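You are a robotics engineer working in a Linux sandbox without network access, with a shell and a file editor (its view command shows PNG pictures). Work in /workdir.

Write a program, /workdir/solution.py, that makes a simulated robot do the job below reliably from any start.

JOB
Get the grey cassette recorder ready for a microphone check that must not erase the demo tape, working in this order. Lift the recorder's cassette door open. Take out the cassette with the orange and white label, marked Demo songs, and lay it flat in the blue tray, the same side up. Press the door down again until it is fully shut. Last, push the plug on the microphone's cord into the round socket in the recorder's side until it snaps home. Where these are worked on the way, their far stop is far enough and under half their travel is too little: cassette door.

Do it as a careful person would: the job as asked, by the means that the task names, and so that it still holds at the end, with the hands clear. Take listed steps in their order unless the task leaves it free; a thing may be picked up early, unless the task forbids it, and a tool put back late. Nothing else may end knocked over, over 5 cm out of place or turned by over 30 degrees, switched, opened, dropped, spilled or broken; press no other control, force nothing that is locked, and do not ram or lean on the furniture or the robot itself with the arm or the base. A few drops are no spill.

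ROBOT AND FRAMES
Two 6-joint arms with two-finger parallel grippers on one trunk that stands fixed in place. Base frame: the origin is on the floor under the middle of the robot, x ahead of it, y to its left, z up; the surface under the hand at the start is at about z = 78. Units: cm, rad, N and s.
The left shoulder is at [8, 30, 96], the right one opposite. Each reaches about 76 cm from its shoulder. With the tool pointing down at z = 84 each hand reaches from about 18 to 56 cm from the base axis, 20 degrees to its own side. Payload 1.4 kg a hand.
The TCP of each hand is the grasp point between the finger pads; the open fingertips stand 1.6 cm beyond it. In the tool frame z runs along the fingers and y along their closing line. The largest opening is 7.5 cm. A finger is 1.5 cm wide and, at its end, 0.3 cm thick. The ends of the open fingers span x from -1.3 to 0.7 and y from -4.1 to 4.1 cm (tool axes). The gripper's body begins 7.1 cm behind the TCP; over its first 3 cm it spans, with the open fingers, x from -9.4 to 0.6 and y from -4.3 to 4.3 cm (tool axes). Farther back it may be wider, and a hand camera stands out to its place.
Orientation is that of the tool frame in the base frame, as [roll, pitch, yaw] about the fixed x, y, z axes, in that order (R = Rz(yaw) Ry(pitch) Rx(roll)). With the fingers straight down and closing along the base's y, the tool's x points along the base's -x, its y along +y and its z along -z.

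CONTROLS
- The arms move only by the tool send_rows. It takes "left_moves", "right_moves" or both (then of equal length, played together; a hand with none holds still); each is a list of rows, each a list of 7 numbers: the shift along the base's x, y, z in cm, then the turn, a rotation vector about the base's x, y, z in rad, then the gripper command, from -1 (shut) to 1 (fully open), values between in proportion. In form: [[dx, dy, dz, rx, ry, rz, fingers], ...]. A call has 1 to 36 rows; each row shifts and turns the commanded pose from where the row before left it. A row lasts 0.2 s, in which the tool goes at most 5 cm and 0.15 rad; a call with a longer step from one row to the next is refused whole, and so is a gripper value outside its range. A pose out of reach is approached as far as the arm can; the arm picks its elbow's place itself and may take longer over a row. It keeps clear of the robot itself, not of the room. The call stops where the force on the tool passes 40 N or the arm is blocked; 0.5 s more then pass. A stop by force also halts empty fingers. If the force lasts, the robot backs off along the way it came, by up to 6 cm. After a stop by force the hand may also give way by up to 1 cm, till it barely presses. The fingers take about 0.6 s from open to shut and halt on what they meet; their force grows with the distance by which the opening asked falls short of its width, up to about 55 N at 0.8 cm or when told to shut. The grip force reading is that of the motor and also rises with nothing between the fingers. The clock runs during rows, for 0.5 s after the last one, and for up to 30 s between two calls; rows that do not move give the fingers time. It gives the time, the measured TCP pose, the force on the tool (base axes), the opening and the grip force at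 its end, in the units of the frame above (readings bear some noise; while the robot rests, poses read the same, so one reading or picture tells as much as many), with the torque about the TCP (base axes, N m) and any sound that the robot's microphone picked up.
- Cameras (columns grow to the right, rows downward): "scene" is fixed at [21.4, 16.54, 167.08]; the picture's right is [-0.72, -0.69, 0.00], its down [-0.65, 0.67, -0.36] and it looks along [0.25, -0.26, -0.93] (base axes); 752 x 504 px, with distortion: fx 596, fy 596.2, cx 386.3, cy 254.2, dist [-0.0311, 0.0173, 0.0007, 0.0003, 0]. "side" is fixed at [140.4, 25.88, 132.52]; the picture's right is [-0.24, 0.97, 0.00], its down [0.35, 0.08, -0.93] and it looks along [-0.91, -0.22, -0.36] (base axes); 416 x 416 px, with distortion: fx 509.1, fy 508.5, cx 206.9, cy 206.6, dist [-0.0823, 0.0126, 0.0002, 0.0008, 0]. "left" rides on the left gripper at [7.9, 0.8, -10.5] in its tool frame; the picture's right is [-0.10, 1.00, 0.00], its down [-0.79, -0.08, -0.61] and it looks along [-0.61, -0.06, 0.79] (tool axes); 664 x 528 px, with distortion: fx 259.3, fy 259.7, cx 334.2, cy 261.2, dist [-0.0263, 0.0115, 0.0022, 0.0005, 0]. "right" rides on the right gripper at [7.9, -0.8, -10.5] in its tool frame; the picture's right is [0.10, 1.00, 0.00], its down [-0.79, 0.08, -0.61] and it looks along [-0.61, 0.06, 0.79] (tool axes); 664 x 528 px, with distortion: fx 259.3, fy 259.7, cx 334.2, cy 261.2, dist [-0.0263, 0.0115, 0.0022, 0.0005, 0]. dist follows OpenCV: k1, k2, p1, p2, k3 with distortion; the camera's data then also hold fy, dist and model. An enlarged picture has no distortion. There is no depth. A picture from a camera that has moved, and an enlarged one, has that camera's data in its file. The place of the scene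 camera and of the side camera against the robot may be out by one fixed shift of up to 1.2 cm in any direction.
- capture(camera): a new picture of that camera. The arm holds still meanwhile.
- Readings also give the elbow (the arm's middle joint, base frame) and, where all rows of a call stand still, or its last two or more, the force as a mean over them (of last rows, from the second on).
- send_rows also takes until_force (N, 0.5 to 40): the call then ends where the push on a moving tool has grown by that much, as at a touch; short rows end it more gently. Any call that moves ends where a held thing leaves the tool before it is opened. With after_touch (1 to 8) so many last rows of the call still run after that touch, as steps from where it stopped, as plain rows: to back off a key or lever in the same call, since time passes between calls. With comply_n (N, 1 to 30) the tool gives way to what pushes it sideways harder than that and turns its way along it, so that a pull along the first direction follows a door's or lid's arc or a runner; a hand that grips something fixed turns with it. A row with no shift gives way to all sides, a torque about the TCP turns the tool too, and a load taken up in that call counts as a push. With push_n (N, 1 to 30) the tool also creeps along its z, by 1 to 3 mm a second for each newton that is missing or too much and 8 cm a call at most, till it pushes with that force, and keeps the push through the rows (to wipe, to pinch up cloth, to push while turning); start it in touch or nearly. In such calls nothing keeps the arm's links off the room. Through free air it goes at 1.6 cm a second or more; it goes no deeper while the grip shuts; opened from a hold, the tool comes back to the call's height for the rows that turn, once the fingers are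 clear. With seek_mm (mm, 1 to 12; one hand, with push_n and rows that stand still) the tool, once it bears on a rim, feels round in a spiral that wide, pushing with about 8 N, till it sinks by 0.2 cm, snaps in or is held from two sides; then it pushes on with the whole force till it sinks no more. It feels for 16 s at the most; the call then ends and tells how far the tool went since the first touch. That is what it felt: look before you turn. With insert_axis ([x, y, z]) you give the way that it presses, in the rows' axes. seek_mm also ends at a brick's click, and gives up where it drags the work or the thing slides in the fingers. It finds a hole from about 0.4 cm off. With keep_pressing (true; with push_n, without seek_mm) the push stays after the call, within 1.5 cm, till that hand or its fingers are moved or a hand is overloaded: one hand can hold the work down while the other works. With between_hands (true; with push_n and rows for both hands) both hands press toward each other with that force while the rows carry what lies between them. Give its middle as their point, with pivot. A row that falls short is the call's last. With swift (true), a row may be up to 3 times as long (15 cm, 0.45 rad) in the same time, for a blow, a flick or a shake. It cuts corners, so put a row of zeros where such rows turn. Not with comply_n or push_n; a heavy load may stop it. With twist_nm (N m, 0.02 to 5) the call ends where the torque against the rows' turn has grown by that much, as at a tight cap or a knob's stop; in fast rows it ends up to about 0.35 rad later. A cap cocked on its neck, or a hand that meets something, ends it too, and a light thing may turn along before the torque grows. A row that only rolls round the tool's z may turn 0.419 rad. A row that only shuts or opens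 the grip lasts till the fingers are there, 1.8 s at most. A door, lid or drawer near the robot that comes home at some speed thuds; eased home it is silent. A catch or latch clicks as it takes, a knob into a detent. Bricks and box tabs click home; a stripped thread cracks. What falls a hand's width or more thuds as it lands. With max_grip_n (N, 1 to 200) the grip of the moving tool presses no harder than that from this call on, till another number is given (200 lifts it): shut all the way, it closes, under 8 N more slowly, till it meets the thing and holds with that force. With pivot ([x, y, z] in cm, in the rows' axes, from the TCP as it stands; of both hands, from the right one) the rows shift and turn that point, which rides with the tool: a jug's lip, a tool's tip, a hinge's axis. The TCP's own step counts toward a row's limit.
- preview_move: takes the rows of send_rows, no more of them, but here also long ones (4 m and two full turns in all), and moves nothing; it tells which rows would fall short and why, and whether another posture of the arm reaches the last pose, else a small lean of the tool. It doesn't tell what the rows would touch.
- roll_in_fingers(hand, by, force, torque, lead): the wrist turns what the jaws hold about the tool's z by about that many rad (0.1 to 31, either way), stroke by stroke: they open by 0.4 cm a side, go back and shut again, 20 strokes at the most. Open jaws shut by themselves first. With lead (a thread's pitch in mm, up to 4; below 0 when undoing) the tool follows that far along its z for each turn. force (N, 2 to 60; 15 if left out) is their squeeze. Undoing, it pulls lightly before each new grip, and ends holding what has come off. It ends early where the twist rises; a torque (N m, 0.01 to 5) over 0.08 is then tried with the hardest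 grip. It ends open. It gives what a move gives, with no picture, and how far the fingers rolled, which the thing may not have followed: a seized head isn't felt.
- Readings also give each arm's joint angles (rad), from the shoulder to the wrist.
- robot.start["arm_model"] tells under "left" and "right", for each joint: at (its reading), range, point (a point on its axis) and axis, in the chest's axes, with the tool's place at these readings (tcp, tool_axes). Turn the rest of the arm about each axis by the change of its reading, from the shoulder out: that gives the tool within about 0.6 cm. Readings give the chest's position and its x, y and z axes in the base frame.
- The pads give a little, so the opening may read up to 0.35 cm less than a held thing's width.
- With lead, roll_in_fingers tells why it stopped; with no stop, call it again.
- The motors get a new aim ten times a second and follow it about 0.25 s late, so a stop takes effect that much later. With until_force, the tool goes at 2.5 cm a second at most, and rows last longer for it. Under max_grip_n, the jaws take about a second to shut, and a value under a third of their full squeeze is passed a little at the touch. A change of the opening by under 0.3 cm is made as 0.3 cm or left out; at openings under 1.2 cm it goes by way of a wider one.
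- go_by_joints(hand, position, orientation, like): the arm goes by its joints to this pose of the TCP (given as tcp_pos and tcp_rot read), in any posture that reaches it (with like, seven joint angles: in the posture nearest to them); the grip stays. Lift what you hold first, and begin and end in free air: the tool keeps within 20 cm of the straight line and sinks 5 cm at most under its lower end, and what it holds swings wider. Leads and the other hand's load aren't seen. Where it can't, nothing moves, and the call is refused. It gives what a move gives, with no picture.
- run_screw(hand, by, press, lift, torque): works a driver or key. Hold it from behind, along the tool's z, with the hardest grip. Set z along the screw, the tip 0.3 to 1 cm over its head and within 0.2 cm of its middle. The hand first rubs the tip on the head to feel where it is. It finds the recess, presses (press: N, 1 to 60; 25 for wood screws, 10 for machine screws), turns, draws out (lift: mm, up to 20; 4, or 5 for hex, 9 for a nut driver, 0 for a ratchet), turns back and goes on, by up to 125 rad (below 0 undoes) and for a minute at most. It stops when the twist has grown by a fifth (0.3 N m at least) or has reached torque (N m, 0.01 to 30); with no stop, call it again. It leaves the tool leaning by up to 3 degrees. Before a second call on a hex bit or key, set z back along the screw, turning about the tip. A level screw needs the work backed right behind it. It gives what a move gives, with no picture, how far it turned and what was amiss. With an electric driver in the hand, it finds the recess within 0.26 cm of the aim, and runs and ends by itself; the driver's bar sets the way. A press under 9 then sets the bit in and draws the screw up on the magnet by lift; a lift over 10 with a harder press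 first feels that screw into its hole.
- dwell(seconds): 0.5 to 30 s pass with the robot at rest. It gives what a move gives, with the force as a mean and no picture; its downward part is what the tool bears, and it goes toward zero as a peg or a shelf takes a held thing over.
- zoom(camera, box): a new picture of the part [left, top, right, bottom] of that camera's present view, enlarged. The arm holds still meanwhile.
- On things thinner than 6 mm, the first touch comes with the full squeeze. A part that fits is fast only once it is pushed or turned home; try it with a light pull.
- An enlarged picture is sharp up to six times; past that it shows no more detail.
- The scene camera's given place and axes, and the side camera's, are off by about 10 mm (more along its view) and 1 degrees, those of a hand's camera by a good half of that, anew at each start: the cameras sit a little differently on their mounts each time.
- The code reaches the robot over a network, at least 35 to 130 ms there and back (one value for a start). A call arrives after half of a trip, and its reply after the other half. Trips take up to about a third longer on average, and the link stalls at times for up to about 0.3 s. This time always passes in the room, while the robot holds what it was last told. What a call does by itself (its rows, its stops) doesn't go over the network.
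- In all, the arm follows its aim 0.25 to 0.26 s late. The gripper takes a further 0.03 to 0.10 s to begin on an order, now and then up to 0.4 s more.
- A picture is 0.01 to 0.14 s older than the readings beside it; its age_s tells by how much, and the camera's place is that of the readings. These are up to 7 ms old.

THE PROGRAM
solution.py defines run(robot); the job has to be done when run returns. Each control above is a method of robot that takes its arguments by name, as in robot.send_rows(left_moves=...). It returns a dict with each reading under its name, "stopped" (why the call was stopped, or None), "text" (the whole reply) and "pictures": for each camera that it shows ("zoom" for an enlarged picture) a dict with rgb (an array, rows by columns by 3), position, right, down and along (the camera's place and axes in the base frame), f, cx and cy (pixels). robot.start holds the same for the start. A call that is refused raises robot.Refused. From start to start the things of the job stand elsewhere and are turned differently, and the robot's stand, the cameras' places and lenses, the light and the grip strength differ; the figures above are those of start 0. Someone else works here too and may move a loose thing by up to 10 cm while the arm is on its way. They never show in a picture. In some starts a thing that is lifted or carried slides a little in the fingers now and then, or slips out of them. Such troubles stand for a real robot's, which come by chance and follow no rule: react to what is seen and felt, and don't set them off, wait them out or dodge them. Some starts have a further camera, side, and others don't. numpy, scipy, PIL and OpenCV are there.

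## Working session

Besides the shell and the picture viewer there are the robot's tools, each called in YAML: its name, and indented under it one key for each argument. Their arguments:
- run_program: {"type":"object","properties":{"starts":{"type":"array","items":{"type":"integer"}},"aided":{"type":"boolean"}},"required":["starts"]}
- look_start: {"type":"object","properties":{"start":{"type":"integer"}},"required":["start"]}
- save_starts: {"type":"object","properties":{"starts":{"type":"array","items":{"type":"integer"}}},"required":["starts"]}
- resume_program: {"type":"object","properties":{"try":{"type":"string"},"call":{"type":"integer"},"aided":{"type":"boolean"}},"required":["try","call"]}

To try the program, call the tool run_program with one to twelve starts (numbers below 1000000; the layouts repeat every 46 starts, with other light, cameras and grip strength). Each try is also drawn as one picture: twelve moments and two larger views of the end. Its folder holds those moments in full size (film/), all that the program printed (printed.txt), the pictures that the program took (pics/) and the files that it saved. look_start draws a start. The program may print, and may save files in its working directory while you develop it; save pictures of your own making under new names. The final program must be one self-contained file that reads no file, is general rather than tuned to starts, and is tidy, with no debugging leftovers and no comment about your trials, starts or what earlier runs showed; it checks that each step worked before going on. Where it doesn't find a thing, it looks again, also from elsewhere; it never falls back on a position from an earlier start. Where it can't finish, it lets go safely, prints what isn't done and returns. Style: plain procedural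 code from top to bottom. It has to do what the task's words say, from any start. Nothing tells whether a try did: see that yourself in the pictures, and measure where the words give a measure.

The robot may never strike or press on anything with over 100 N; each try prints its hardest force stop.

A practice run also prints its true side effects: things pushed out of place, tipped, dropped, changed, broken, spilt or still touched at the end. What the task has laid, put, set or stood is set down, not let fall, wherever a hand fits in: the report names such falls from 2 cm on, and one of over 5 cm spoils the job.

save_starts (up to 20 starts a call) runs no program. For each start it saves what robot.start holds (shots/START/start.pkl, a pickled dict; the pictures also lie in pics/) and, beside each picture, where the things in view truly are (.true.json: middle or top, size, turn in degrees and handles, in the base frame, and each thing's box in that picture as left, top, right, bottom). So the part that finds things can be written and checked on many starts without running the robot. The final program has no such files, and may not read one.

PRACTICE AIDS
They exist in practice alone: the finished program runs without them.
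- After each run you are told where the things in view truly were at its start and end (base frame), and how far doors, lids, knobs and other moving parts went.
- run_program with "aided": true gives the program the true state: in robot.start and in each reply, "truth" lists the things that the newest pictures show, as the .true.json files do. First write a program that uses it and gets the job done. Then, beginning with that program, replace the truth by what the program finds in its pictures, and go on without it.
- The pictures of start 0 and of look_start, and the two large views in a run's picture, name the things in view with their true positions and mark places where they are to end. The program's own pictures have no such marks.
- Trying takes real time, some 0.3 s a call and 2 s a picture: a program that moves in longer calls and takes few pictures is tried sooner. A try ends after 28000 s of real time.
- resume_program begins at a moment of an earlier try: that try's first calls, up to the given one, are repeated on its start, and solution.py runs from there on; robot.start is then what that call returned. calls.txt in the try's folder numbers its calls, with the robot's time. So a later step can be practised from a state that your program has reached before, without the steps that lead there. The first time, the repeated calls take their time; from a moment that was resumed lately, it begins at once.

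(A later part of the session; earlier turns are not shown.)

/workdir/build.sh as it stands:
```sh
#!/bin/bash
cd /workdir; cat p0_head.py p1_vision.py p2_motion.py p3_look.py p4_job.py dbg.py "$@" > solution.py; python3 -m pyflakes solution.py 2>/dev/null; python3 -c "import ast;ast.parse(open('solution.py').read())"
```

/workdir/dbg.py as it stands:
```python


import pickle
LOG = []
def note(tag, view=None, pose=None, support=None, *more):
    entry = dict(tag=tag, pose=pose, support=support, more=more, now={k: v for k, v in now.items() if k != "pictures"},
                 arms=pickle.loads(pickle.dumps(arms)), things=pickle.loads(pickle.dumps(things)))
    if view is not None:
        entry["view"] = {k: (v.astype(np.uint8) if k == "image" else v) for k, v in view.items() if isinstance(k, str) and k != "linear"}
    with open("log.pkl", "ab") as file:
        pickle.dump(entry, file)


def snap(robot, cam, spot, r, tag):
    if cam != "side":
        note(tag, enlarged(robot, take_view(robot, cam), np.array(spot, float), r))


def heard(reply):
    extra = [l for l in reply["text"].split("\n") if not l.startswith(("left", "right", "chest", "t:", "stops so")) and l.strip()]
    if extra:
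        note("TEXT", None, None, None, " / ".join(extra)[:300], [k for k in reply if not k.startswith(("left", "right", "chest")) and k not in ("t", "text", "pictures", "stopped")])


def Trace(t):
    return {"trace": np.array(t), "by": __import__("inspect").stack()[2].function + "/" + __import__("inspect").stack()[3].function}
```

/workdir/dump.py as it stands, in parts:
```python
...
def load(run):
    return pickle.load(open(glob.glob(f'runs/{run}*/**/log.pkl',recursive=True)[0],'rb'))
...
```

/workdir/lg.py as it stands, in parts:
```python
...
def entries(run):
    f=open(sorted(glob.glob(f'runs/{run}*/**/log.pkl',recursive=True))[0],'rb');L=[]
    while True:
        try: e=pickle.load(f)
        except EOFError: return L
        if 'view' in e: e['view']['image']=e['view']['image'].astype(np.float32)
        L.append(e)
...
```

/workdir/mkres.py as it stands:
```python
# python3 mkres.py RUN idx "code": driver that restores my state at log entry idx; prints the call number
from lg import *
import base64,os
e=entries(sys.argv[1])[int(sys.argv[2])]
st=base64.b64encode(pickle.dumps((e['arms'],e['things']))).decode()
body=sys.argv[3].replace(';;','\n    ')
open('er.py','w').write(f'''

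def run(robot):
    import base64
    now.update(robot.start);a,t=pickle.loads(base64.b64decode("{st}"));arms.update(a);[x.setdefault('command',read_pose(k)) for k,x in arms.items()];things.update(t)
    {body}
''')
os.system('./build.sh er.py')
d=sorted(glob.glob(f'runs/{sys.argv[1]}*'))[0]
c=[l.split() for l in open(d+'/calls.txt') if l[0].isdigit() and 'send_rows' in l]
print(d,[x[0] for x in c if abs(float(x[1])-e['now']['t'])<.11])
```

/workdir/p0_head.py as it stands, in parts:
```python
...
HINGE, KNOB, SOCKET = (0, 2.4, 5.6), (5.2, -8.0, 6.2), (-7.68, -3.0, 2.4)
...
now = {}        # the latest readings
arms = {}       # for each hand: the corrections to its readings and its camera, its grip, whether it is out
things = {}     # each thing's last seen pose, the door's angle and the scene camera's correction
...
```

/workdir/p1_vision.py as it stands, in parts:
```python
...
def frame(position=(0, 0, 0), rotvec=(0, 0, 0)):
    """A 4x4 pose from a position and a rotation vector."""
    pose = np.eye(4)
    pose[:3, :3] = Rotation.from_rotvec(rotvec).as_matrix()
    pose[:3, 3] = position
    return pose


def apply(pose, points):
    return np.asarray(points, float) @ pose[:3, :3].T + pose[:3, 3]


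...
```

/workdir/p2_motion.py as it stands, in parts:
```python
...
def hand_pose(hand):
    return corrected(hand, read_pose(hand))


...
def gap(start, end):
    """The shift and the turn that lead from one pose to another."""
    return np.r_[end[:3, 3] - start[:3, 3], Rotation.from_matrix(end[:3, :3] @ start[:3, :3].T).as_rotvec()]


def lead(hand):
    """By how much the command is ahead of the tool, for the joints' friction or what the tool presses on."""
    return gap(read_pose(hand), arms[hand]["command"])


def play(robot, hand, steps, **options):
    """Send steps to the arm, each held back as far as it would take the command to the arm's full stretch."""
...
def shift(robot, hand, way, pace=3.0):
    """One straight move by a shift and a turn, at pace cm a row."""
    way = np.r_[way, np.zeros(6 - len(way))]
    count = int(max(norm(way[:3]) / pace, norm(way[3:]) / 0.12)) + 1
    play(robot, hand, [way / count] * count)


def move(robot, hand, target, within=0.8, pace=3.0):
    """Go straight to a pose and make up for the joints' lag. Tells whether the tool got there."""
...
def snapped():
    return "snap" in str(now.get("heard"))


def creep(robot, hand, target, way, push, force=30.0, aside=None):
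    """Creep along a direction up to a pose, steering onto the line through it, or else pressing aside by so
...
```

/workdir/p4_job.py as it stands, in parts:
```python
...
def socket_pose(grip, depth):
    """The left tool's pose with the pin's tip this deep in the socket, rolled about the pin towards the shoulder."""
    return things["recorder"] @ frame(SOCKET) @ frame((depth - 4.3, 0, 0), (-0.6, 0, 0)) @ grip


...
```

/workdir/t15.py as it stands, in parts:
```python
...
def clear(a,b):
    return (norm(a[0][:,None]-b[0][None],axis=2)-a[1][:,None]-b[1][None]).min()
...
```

```bash
cd /workdir && cat > t26.py <<'E'
from lg import *
import kin
rows=[]
for run in sys.argv[1:]:
  for d in sorted(glob.glob(f'runs/{run}*')):
    L=entries(d[5:])
    k=[i for i,e in enumerate(L) if e['tag']=='pressing']
    if not k: continue
    for i,e in enumerate(L):
        if i>k[0] and e['tag']=='creep' and e['more'][1][0]>2:
            now.clear();now.update(e['now']);arms.clear();arms.update(e['arms']);things.clear();things.update(e['things'])
            F=np.array(now['left_contact_force']);T=np.array(now['left_torque'])
            pin=apply(things['recorder'],np.add(SOCKET,(1.2,0,0)))
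            r=(hand_pose('left')[:3,3]-pin)/100
            print(d[5:],i,F.round(),T,'about pin',(T+np.cross(r,F)).round(2),hand_pose('left')[:3,2].round(2),now.get('heard'))
E
python3 t26.py 026 028 031; cat kin.py; python3 -c "
import pickle;s=pickle.load(open('shots/20/start.pkl','rb'));print(s['arm_model']['left'])"
```

```text
026_start10 78 [-18.  10.  13.] [-0.02 -0.05  0.09] about pin [-0.01  0.19 -0.09] [ 0.54 -0.46 -0.7 ] snap
026_start11 77 [-21.  11.  16.] [-0.04 -0.14  0.17] about pin [-0.02  0.18 -0.04] [ 0.56 -0.48 -0.68] snap
026_start5 79 [-13.   7.  14.] [0.06 0.18 0.05] about pin [ 0.08  0.45 -0.07] [ 0.56 -0.45 -0.7 ] snap
026_start7 86 [-19.   1.   1.] [-0.04  0.14  0.  ] about pin [-0.04  0.02  0.06] [ 0.56 -0.46 -0.69] None
026_start7 93 [-20.   7.  13.] [ 0.04 -0.2   0.14] about pin [ 0.06 -0.04  0.09] [ 0.53 -0.47 -0.7 ] snap
026_start8 79 [-22.   9.  13.] [-0.05 -0.17  0.05] about pin [-0.05  0.04 -0.1 ] [ 0.55 -0.46 -0.69] snap
026_start9 84 [-21.  11.  14.] [ 0.13  0.71 -0.15] about pin [ 0.11  0.83 -0.28] [ 0.51 -0.48 -0.71] snap
028_start14 87 [-19.  10.  12.] [0.06 0.18 0.09] about pin [ 0.01  0.29 -0.07] [ 0.56 -0.47 -0.68] snap
028_start15 77 [-18.  10.  16.] [ 0.06 -0.13  0.07] about pin [ 0.04  0.25 -0.19] [ 0.54 -0.47 -0.69] snap
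028_start16 88 [-17.  10.  16.] [0.21 0.25 0.2 ] about pin [ 0.24  0.68 -0.03] [ 0.53 -0.49 -0.69] snap
028_start17 77 [-19.   8.  14.] [ 0.04 -0.02  0.14] about pin [ 0.05  0.29 -0.03] [ 0.51 -0.48 -0.71] snap
028_start19 143 [-21.   8.  13.] [ 0.03 -0.29  0.21] about pin [ 0.01 -0.09  0.05] [ 0.53 -0.48 -0.69] snap
028_start20 132 [-22.   6.   6.] [ 0.12 -0.18  0.23] about pin [ 0.07 -0.32  0.2 ] [ 0.5  -0.48 -0.72] None
028_start20 138 [-17.   4.   6.] [ 0.05 -0.34  0.36] about pin [ 0.02 -0.45  0.36] [ 0.49 -0.49 -0.73] None
028_start20 157 [-20.   9.  11.] [ 0.01 -0.01 -0.07] about pin [-0.02  0.13 -0.25] [ 0.56 -0.43 -0.7 ] snap
028_start21 80 [-19.   9.  14.] [ 0.03 -0.15  0.11] about pin [ 0.05  0.18 -0.06] [ 0.51 -0.49 -0.71] snap
031_start14 82 [-21.   8.  12.] [0.15 0.16 0.03] about pin [0.23 0.39 0.02] [ 0.54 -0.48 -0.69] snap
031_start18 82 [-19.   6.  12.] [-0.11  0.02  0.  ] about pin [-0.04  0.31 -0.03] [ 0.54 -0.49 -0.68] snap
031_start19 93 [-24.   6.  15.] [ 0.01 -0.47  0.19] about pin [ 0.07 -0.27  0.2 ] [ 0.53 -0.49 -0.69] snap
031_start20 140 [-23.   4.   8.] [-0.06 -0.14  0.02] about pin [-0.06 -0.22  0.05] [ 0.51 -0.49 -0.7 ] None
import numpy as np
from scipy.spatial.transform import Rotation as Ro
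SH={'left':30.,'right':-30.}
L1=26.4;L2=np.hypot(24.5,6);A2=np.arctan2(6,24.5)
def ik(hand,p,R):
    """returns (q, margin_cm of stretch)"""
    w5=np.array(p)-16.63*R[:,2]-4.4*R[:,0]
    yaw=np.arctan2(w5[1]-SH[hand],w5[0]-6)
    Rz=Ro.from_euler('z',yaw).as_matrix()
    M=Rz.T@R; z=M[:,2]
    side=np.arcsin(np.clip(z[1],-1,1)); pitch=np.arctan2(-z[2],z[0])
    B=Ro.from_euler('y',pitch).as_matrix()@Ro.from_euler('z',side).as_matrix()
    x=B.T@M[:,0]; roll=np.arctan2(x[1],-x[2])
    r=np.hypot(w5[0]-6,w5[1]-SH[hand])-2-7.4*np.cos(pitch); h=w5[2]-96+7.4*np.sin(pitch)
    D=np.hypot(r,h); c=np.clip((D*D-L1*L1-L2*L2)/(2*L1*L2),-1,1); e=np.arccos(c)
    q2=np.arctan2(r,h)-np.arctan2(L2*np.sin(e),L1+L2*np.cos(e)); q3=e+A2
    q4=pitch-q2-(q3-np.pi/2)
    return np.array([yaw,q2,q3,q4,side,roll]),L1+L2-D
def tool(head,tilt,side=0):
    """head: heading of lean; tilt from vertical about closing line; side: about heading"""
    R0=np.array([[-1,0,0],[0,1,0],[0,0,-1.]])
    return Ro.from_euler('z',head).as_matrix()@Ro.from_euler('x',side).as_matrix()@Ro.from_euler('y',-tilt).as_matrix()@R0
def ok(hand,p,R,m=1.0):
    q,s=ik(hand,p,R)
    return s>m and abs(q[3])<1.5 and abs(q[4])<1.5 and abs(q[5])<2.0 and q[2]<3.0
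if __name__=='__main__':
    print(ik('left',[39.71,29.76,88.54],tool(0,0)))
    from summ import things
    for s in range(36):
        T={t['name']:t for t in things(s)}
        out=f'{s:2d}'
        for n,z in(('cassette tape',85.8),('blue battery tray',80)):
            c=T[n]['centre'];yaw=T[n]['yaw']
            out+=f' | {c[0]:.0f},{c[1]:.0f} {(yaw+90)%180-90:4.0f}'
            for h in SH:
                best=None
                for tilt in range(0,76,5):
                    for hd in(yaw,yaw+180):
                        a=np.radians(hd)
                        p=np.array([c[0],c[1],z])-(2.0 if n[0]=='c' else 2.0)*np.array([np.cos(a),np.sin(a),0])*(tilt>0)
                        if best is None and ok(h,p,tool(a,np.radians(tilt))): best=(tilt,int((hd+180)%360-180))
                out+=f' {h[0]}:{str(best):11s}'
        print(out)
{'at': [-0.00454, 0.46426, 0.0, 1.62001, 1.07303, 1.5619, -0.00541], 'range': [[-2.58309, 3.01942], [-1.53589, 2.05949], [0.0, 0.0], [0.03491, 3.05433], [-1.53589, 1.53589], [0.03491, 3.10669], [-2.05949, 2.05949]], 'point': [[6.0, 30.0, -4.09], [8.0, 30.01, 0.0], [8.0, 30.01, 0.0], [19.82, 30.06, 23.6], [44.11, 30.17, 16.8], [47.94, 30.19, 9.34], [43.94, 30.14, 5.87]], 'axis': [[0.0, 0.0, -1.0], [-0.0045, 1.0, 0.0], [0.0, 0.0, 0.0], [-0.0045, 1.0, 0.0], [-0.0045, 1.0, 0.0], [0.9999, 0.0045, -0.0157], [0.0157, 0.009, 0.9998]], 'slides': [False, False, False, False, False, False, False], 'tcp': [39.33, 30.02, -7.16], 'tool_axes': [[-0.9999, 0.001, 0.0157], [0.0009, 1.0, -0.0091], [-0.0157, -0.009, -0.9998]]}
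```

```bash
cd /workdir && cat >> dbg.py <<'E'


def firm(robot, aside, steps=22, adv=0.3, rot=0.4):
    R = things["recorder"][:3, :3]; way = R[:, 0]
    target = hand_pose("left"); out = []
    for k in range(steps):
        rest = gap(hand_pose("left"), target)
        play(robot, "left", [np.r_[adv * way + R @ np.array(aside, float), rot * rest[3:].clip(-0.05, 0.05)]])
        g = gap(target, hand_pose("left"))
        out.append("%.2f,%.2f,%.2f %d,%d,%d r%d,%d" % (*g[:3], *np.round(now["left_contact_force"]), now["right_contact_force"][0], now["right_contact_force"][2]))
        if now["stopped"] or snapped() or g[0] > 1.6: break
    print(" | ".join(out), now.get("heard"), now["stopped"], lead("left").round(2))
E
python3 mkres.py 031_start20 131 "firm(robot,(0,0,0))"
```

```text
runs/031_start20 ['497']
```

resume_program:
  try: "031_start20"
  call: 497

```text
start 20: the program ran to its end; ended at 513 s after 22 calls; force stops 0; side effects: mic plug is still touched; recorder is still touched; recorder lid is still touched; picture: runs/032_start20/film.png
truly, at the start (base frame, cm): cassette door middle [69.0, 2.6, 83.8], turned to -0.0 degrees (shut 0.0, open 100.0); cassette tape middle [69.8, 2.8, 84.5], turned -9.0 degrees; blue battery tray middle [56.8, -17.1, 78.7], turned 48.0 degrees; microphone plug middle [52.2, 5.1, 78.6], turned -100.0 degrees; recorder microphone socket middle [61.5, 2.0, 80.4], turned -90.0 degrees; microphone cord middle [50.6, 24.4, 79.0]; microphone middle [63.6, 47.8, 79.9], turned 145.0 degrees; recorder record button middle [63.9, -5.6, 83.2], slid to -0.0 (shut 0.0, open 0.3); recorder play button middle [67.3, -5.6, 83.2], slid to -0.0 (shut 0.0, open 0.3); tempo weight middle [75.4, 41.7,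 92.2], slid to 4.0 (shut 0.0, open 8.5); usb stick middle [75.6, -37.5, 78.4], turned 90.0 degrees; recorder mains cord middle [75.9, 19.1, 81.5]; usb stick middle [75.6, -41.0, 78.4], turned 90.0 degrees; metronome pendulum middle [75.3, 44.8, 82.1], turned to 16.8 degrees (shut -36.0, open 36.0); cassette recorder middle [69.0, 5.0, 80.5], turned 0.0 degrees; recorder rewind button middle [70.7, -5.6, 83.2], slid to -0.0 (shut 0.0, open 0.3)
truly, at the end (base frame, cm): cassette door middle [69.8, 2.5, 83.8], turned to -0.0 degrees (shut 0.0, open 100.0); cassette tape middle [56.9, -16.8, 78.8], turned 46.0 degrees; blue battery tray middle [56.5, -17.1, 78.7], turned 48.0 degrees; microphone plug middle [60.5, 1.4, 79.0], turned -90.0 degrees; recorder microphone socket middle [62.3, 1.7, 80.4], turned -89.0 degrees; recorder record button middle [64.9, -5.8, 83.2], slid to -0.0 (shut 0.0, open 0.3); recorder play button middle [68.3, -5.7, 83.2], slid to -0.0 (shut 0.0, open 0.3); cassette recorder middle [69.7, 4.9, 80.5], turned 1.0 degrees; recorder rewind button middle [71.7, -5.7, 83.2], slid to -0.0 (shut 0.0, open 0.3); recorder volume knob middle [75.1, -3.0, 83.7], turned to 135.0 degrees (shut 0.0, open 270.0); recorder stop button middle [75.1, -5.6, 83.2], slid to -0.0 (shut 0.0, open 0.3); microphone cord middle [56.8, 19.8, 78.6]; recorder mains cord middle [76.2, 19.2, 81.5]; recorder mains plug middle [85.0, 15.0, 79.4], turned -180.0 degrees; rechargeable battery middle [79.0, -25.0, 78.7], turned -180.0 degrees; rechargeable battery middle [79.0, -28.0, 78.7], turned -180.0 degrees
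truly, parts that move: cassette door turns from 0 (shut) to 100 (open) degrees: -0 at the start, -0 to 97.2 on the way, -0 at the end; recorder record button slides from 0 (shut) to 3 (open) mm: -0 at the start, -0 to -0 on the way, -0 at the end; recorder play button slides from 0 (shut) to 3 (open) mm: -0 at the start, -0 to -0 on the way, -0 at the end; tempo weight slides from 0 (shut) to 85 (open) mm: 40 at the start, 40 to 40 on the way, 40 at the end; metronome pendulum turns from -36 (shut) to 36 (open) degrees: 16.8 at the start, 16.8 to 16.8 on the way, 16.8 at the end; recorder rewind button slides from 0 (shut) to 3 (open) mm: -0 at the start, -0 to -0 on the way, -0 at the end; recorder volume knob turns from 0 (shut) to 270 (open) degrees: 135 at the start, 135 to 135 on the way, 135 at the end; recorder stop button slides from 0 (shut) to 3 (open) mm: -0 at the start, -0 to -0 on the way, -0 at the end
0.28,-0.04,-0.03 -6,2,1 r-3,7 | 0.33,-0.09,-0.15 -8,2,1 r-2,6 | 0.38,-0.17,-0.28 2,-1,0 r-3,6 | 0.38,-0.17,-0.32 -8,2,1 r-4,6 | 0.40,-0.18,-0.38 -7,2,2 r-3,7 | 0.42,-0.18,-0.42 -11,4,1 r-2,7 | 0.44,-0.29,-0.68 -1,1,2 r-3,6 | 0.45,-0.28,-0.72 -4,1,2 r-2,6 | 0.47,-0.30,-0.89 -11,3,3 r-2,5 | 0.51,-0.38,-1.08 -19,5,4 r-3,7 | 0.52,-0.43,-1.14 -13,4,3 r-2,6 | 0.73,-0.47,-1.18 -13,5,3 r-3,6 | 0.75,-0.50,-1.19 -16,5,5 r-2,6 | 0.77,-0.50,-1.15 -6,2,4 r-4,6 | 0.78,-0.54,-1.25 -18,6,6 r-2,7 | 0.79,-0.56,-1.27 -15,5,6 r-2,7 | 0.80,-0.57,-1.29 -12,4,7 r-2,6 | 0.81,-0.59,-1.34 -22,8,9 r-2,6 | 0.96,-0.64,-1.39 -19,7,10 r-2,6 | 1.12,-0.70,-1.41 -22,8,10 r-2,6 | 1.37,-0.80,-1.45 -22,7,10 r-3,7 | 1.63,-0.91,-1.48 -29,12,14 r-4,8 None None [ 4.95  0.81  0.98 -0.   -0.2   0.08]
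```

View /workdir/runs/032_start20/film.png

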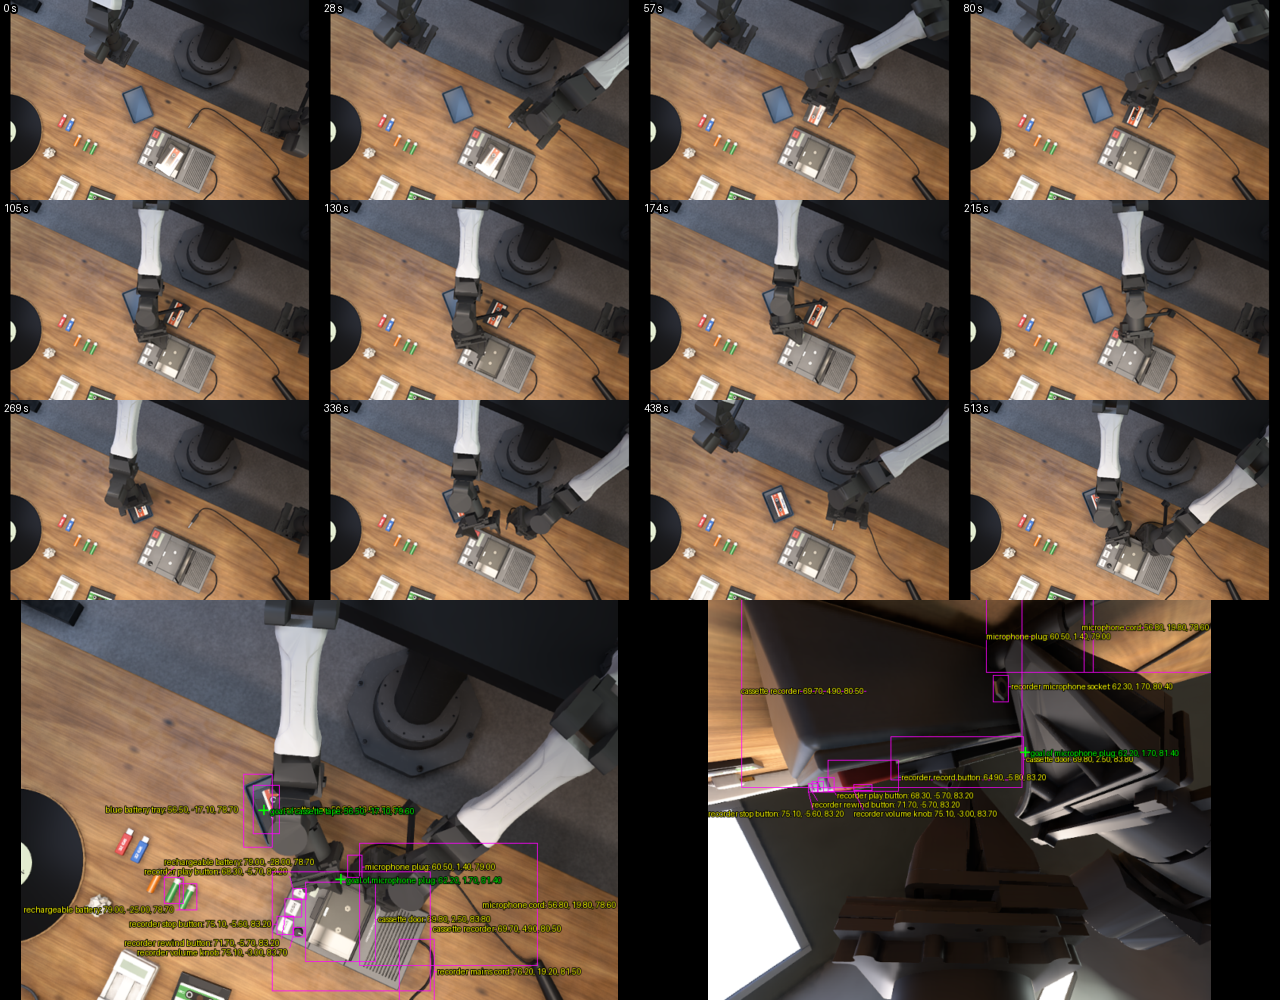

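```bash
cd /workdir && python3 lg.py 031_start20 128 136 -n; ls runs/032_start20 runs/032_start20/film
```

```text
runs/032_start20:
calls.txt
film
film.png
printed.txt
solution.py

runs/032_start20/film:
00_0s.png
01_28s.png
02_57s.png
03_80s.png
04_105s.png
05_130s.png
06_174s.png
07_215s.png
08_269s.png
09_336s.png
10_438s.png
11_513s.png
```

```bash
cd /workdir && python3 -c "
import cv2,numpy as np
im=cv2.imread('runs/032_start20/film.png')[600:800,900:1150]
im=(255*(im/255.)**.5).astype(np.uint8)
cv2.imwrite('v/c.png',cv2.resize(im,None,fx=4,fy=4,interpolation=cv2.INTER_CUBIC))"
```

```text
(no output)
```

View /workdir/v/c.png

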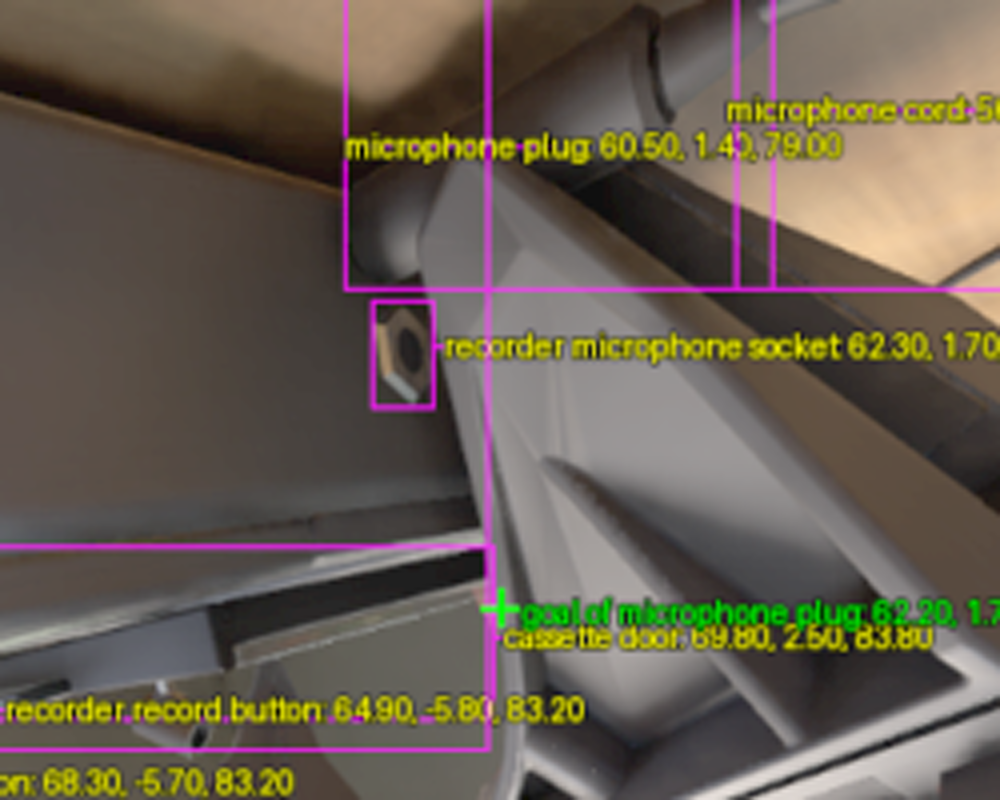

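```bash
cd /workdir && cat >> dbg.py <<'E'


def wiggle(robot, tag, size=1.2):
    start = hand_pose("left"); out = []
    for d in ((0, 1, 0), (0, -1, 0), (0, -1, 0), (0, 1, 0), (0, 0, 1), (0, 0, -1), (0, 0, -1), (0, 0, 1)):
        shift(robot, "left", size * np.array(d, float), pace=0.4)
        out.append("%.2f,%.2f,%.2f" % tuple(gap(start, hand_pose("left"))[:3]))
    print(tag, " | ".join(out), now.get("heard"))
E
python3 mkres.py 031_start20 130 "grip=inv(things['recorder']@frame(SOCKET)@frame((1.2-4.3,0,0),(-0.6,0,0)))@hand_pose('left');;way=things['recorder'][:3,0];;wiggle(robot,'d1.2');;move(robot,'left',socket_pose(grip,1.2),0.15);;print(creep(robot,'left',socket_pose(grip,4.7),way,1.2),gap(hand_pose('left'),socket_pose(grip,4.7)),lead('left'));;wiggle(robot,'seat')"
```

```text
runs/031_start20 ['493']
```

resume_program:
  try: "031_start20"
  call: 493

```text
start 20: the program ran to its end; ended at 523 s after 30 calls; force stops 0; side effects: mic plug is still touched; recorder lid is still touched; picture: runs/033_start20/film.png
truly, at the start (base frame, cm): cassette door middle [69.0, 2.6, 83.8], turned to -0.0 degrees (shut 0.0, open 100.0); cassette tape middle [69.8, 2.8, 84.5], turned -9.0 degrees; blue battery tray middle [56.8, -17.1, 78.7], turned 48.0 degrees; microphone plug middle [52.2, 5.1, 78.6], turned -100.0 degrees; recorder microphone socket middle [61.5, 2.0, 80.4], turned -90.0 degrees; microphone cord middle [50.6, 24.4, 79.0]; microphone middle [63.6, 47.8, 79.9], turned 145.0 degrees; recorder record button middle [63.9, -5.6, 83.2], slid to -0.0 (shut 0.0, open 0.3); recorder play button middle [67.3, -5.6, 83.2], slid to -0.0 (shut 0.0, open 0.3); tempo weight middle [75.4, 41.7, 92.2], slid to 4.0 (shut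 0.0, open 8.5); usb stick middle [75.6, -37.5, 78.4], turned 90.0 degrees; recorder mains cord middle [75.9, 19.1, 81.5]; usb stick middle [75.6, -41.0, 78.4], turned 90.0 degrees; metronome pendulum middle [75.3, 44.8, 82.1], turned to 16.8 degrees (shut -36.0, open 36.0); cassette recorder middle [69.0, 5.0, 80.5], turned 0.0 degrees; recorder rewind button middle [70.7, -5.6, 83.2], slid to -0.0 (shut 0.0, open 0.3)
truly, at the end (base frame, cm): cassette door middle [69.0, 2.6, 83.8], turned to -0.0 degrees (shut 0.0, open 100.0); cassette tape middle [56.9, -16.8, 78.8], turned 46.0 degrees; blue battery tray middle [56.5, -17.1, 78.7], turned 48.0 degrees; microphone plug middle [59.4, 2.0, 80.4], turned -89.0 degrees; recorder microphone socket middle [61.5, 2.0, 80.4], turned -90.0 degrees; recorder record button middle [63.9, -5.6, 83.2], slid to -0.0 (shut 0.0, open 0.3); recorder play button middle [67.3, -5.6, 83.2], slid to -0.0 (shut 0.0, open 0.3); cassette recorder middle [69.0, 5.0, 80.5], turned 0.0 degrees; recorder rewind button middle [70.7, -5.6, 83.2], slid to -0.0 (shut 0.0, open 0.3); recorder volume knob middle [74.2, -3.0, 83.7], turned to 135.0 degrees (shut 0.0, open 270.0); recorder stop button middle [74.1, -5.6, 83.2], slid to -0.0 (shut 0.0, open 0.3); microphone cord middle [56.3, 20.1, 78.8]; recorder mains cord middle [75.9, 19.1, 81.5]; recorder mains plug middle [85.0, 15.0, 79.4], turned -180.0 degrees; rechargeable battery middle [79.0, -25.0, 78.7], turned -180.0 degrees; rechargeable battery middle [79.0, -28.0, 78.7], turned -180.0 degrees
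truly, parts that move: cassette door turns from 0 (shut) to 100 (open) degrees: -0 at the start, -0 to 97.2 on the way, -0 at the end; recorder record button slides from 0 (shut) to 3 (open) mm: -0 at the start, -0 to -0 on the way, -0 at the end; recorder play button slides from 0 (shut) to 3 (open) mm: -0 at the start, -0 to -0 on the way, -0 at the end; tempo weight slides from 0 (shut) to 85 (open) mm: 40 at the start, 40 to 40 on the way, 40 at the end; metronome pendulum turns from -36 (shut) to 36 (open) degrees: 16.8 at the start, 16.8 to 16.8 on the way, 16.8 at the end; recorder rewind button slides from 0 (shut) to 3 (open) mm: -0 at the start, -0 to -0 on the way, -0 at the end; recorder volume knob turns from 0 (shut) to 270 (open) degrees: 135 at the start, 135 to 135 on the way, 135 at the end; recorder stop button slides from 0 (shut) to 3 (open) mm: -0 at the start, -0 to -0 on the way, -0 at the end
d1.2 0.26,1.15,-0.17 | 0.17,0.38,-0.05 | 0.14,-0.79,0.04 | 0.33,0.13,-0.21 | -0.06,0.28,-0.27 | 0.15,0.20,-0.20 | 0.37,0.15,-0.79 | 0.11,0.20,-0.94 None
1.7295836013884551 [ 1.72992653  0.04732236  0.03        0.00734541 -0.02869804  0.01504783] [ 1.92251794  0.53680156 -0.28347397  0.01398576 -0.07722408  0.03146152]
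seat -0.01,0.13,0.06 | 0.01,0.01,0.02 | -0.13,-0.34,0.06 | 0.00,-0.04,0.09 | -0.01,-0.05,0.11 | -0.01,-0.04,0.05 | -0.01,-0.04,-0.05 | 0.01,-0.02,0.04 None
```

```bash
cd /workdir && cat >> dbg.py <<'E'


def probe(robot, grip, offsets):
    way = things["recorder"][:3, 0]
    for dy, dz in offsets:
        off = frame((0, dy, dz))
        move(robot, "left", off @ socket_pose(grip, 0.8), 0.3)
        left = creep(robot, "left", off @ socket_pose(grip, 4.7), way, 1.0)
        a = gap(socket_pose(grip, 0), hand_pose("left"))[:3]
        shift(robot, "left", (0.6, 0, -1.5), pace=0.4)
        b = gap(socket_pose(grip, 0), hand_pose("left"))[:3]
        print((dy, dz), a.round(2), b.round(2), now.get("heard"))
        shift(robot, "left", (-2.5, 0, 1.5), pace=0.6)
E
python3 mkres.py 031_start20 130 "grip=inv(things['recorder']@frame(SOCKET)@frame((1.2-4.3,0,0),(-0.6,0,0)))@hand_pose('left');;probe(robot,grip,[(0,0),(.15,0),(.3,0),(.45,0),(-.15,0),(-.3,0),(-.45,0),(0,-.15),(0,-.3),(0,-.45),(0,.3),(0,.6)])"
```

```text
runs/031_start20 ['493']
```

resume_program:
  try: "031_start20"
  call: 493

```text
start 20: the program ran to its end; ended at 648 s after 178 calls; force stops 0; side effects: mic plug is still touched; recorder lid is still touched; picture: runs/034_start20/film.png
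truly, at the start (base frame, cm): cassette door middle [69.0, 2.6, 83.8], turned to -0.0 degrees (shut 0.0, open 100.0); cassette tape middle [69.8, 2.8, 84.5], turned -9.0 degrees; blue battery tray middle [56.8, -17.1, 78.7], turned 48.0 degrees; microphone plug middle [52.2, 5.1, 78.6], turned -100.0 degrees; recorder microphone socket middle [61.5, 2.0, 80.4], turned -90.0 degrees; microphone cord middle [50.6, 24.4, 79.0]; microphone middle [63.6, 47.8, 79.9], turned 145.0 degrees; recorder record button middle [63.9, -5.6, 83.2], slid to -0.0 (shut 0.0, open 0.3); recorder play button middle [67.3, -5.6, 83.2], slid to -0.0 (shut 0.0, open 0.3); tempo weight middle [75.4, 41.7, 92.2], slid to 4.0 (shut 0.0, open 8.5); usb stick middle [75.6, -37.5, 78.4], turned 90.0 degrees; recorder mains cord middle [75.9, 19.1, 81.5]; usb stick middle [75.6, -41.0, 78.4], turned 90.0 degrees; metronome pendulum middle [75.3, 44.8, 82.1], turned to 16.8 degrees (shut -36.0, open 36.0); cassette recorder middle [69.0, 5.0, 80.5], turned 0.0 degrees; recorder rewind button middle [70.7, -5.6, 83.2], slid to -0.0 (shut 0.0, open 0.3)
truly, at the end (base frame, cm): cassette door middle [68.5, 2.8, 83.8], turned to -0.0 degrees (shut 0.0, open 100.0); cassette tape middle [56.9, -16.8, 78.8], turned 46.0 degrees; blue battery tray middle [56.5, -17.1, 78.7], turned 48.0 degrees; microphone plug middle [58.5, 2.6, 80.2], turned -89.0 degrees; recorder microphone socket middle [61.0, 2.4, 80.4], turned -91.0 degrees; recorder record button middle [63.2, -5.3, 83.2], slid to -0.0 (shut 0.0, open 0.3); recorder play button middle [66.6, -5.4, 83.2], slid to -0.0 (shut 0.0, open 0.3); recorder rewind button middle [70.0, -5.4, 83.2], slid to -0.0 (shut 0.0, open 0.3); cassette recorder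 middle [68.6, 5.2, 80.5], turned -1.0 degrees; recorder volume knob middle [73.6, -2.9, 83.7], turned to 135.0 degrees (shut 0.0, open 270.0); recorder stop button middle [73.4, -5.5, 83.2], slid to -0.0 (shut 0.0, open 0.3); microphone cord middle [55.8, 20.3, 78.8]; recorder mains cord middle [75.9, 19.2, 81.5]; recorder mains plug middle [85.0, 15.0, 79.4], turned -180.0 degrees; rechargeable battery middle [79.0, -25.0, 78.7], turned -180.0 degrees; rechargeable battery middle [79.0, -28.0, 78.7], turned -180.0 degrees
truly, parts that move: cassette door turns from 0 (shut) to 100 (open) degrees: -0 at the start, -0 to -0 on the way, -0 at the end; recorder record button slides from 0 (shut) to 3 (open) mm: -0 at the start, -0 to -0 on the way, -0 at the end; recorder play button slides from 0 (shut) to 3 (open) mm: -0 at the start, -0 to -0 on the way, -0 at the end; tempo weight slides from 0 (shut) to 85 (open) mm: 40 at the start, 40 to 40 on the way, 40 at the end; metronome pendulum turns from -36 (shut) to 36 (open) degrees: 16.8 at the start, 16.8 to 16.8 on the way, 16.8 at the end; recorder rewind button slides from 0 (shut) to 3 (open) mm: -0 at the start, -0 to -0 on the way, -0 at the end; recorder volume knob turns from 0 (shut) to 270 (open) degrees: 135 at the start, 135 to 135 on the way, 135 at the end; recorder stop button slides from 0 (shut) to 3 (open) mm: -0 at the start, -0 to -0 on the way, -0 at the end
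(0, 0) [ 2.88 -0.1   0.01] [ 2.95 -0.16 -0.06] None
(0.15, 0) [ 2.97  0.04 -0.22] [ 3.21 -0.13 -1.2 ] None
(0.3, 0) [ 2.98  0.21 -0.2 ] [ 3.22 -0.02 -1.17] None
(0.45, 0) [ 2.98  0.41 -0.17] [ 3.2   0.24 -1.13] None
(-0.15, 0) [ 2.9  -0.19  0.02] [ 2.98 -0.22 -0.06] None
(-0.3, 0) [ 3.02 -0.45 -0.13] [ 3.23 -0.54 -1.12] None
(-0.45, 0) [ 3.02 -0.57 -0.2 ] [ 3.25 -0.74 -1.02] None
(0, -0.15) [ 2.92 -0.1   0.  ] [ 3.   -0.11 -0.11] None
(0, -0.3) [ 3.04 -0.08 -0.47] [ 3.24 -0.17 -1.19] None
(0, -0.45) [ 3.02 -0.19 -0.61] [ 3.2  -0.19 -1.2 ] None
(0, 0.3) [ 2.94 -0.1   0.18] [ 3.02 -0.13  0.  ] None
(0, 0.6) [ 2.49 -0.08  0.45] [ 2.72 -0.38 -0.9 ] None
```

```bash
cd /workdir && python3 lg.py 031_start20 38 39 68 69; python3 lg.py 031_start19 6:12; python3 lg.py 031_start19 43:52
```

```text
6 t16.8 STEP clear the door    
7 t20.9 cassette scene [66.73  7.7  84.68] y-71.3 0.80  
8 t20.9 plan  left 65.00  
9 t27.7 look left [64.35 10.16 78.29] y-0.5 0.48 [-0.02 -0.47 -0.28] [ 0.8 -0.6  0.7]  
10 t27.7 cassette left [66.83  7.21 84.43] y-71.5 0.77  
11 t33.4 recorder scene [64.49  9.88 78.04] y0.1 0.69  
43 t158.8 STEP lay the cassette in the tray    
44 t158.8 tray scene [ 60.09 -15.31  77.73] y-32.5 0.87  
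45 t158.8 in tray  [-19.57   9.75   0.94] [ 3.1  0.6 28.7]  
46 t158.8 plan  right 30.00  
47 t165.6 look right [64.25  9.56 77.66] y-0.7 0.66 [0.28 0.01 0.21] [ 0.1 -0.3  0.8]  
48 t165.6 cassette right [48.75  3.62 78.52] y-4.4 0.84  
49 t168.2 cassette near right [49.44  4.39 78.7 ] y-4.5 0.23 [-0.68 -0.77 -0.18] [ 0.1 -0.6  0. ]  
50 t176.5 recorder scene [64.52  9.93 77.9 ] y0.2 0.69  
51 t176.5 STEP lay the cassette in the tray    
```

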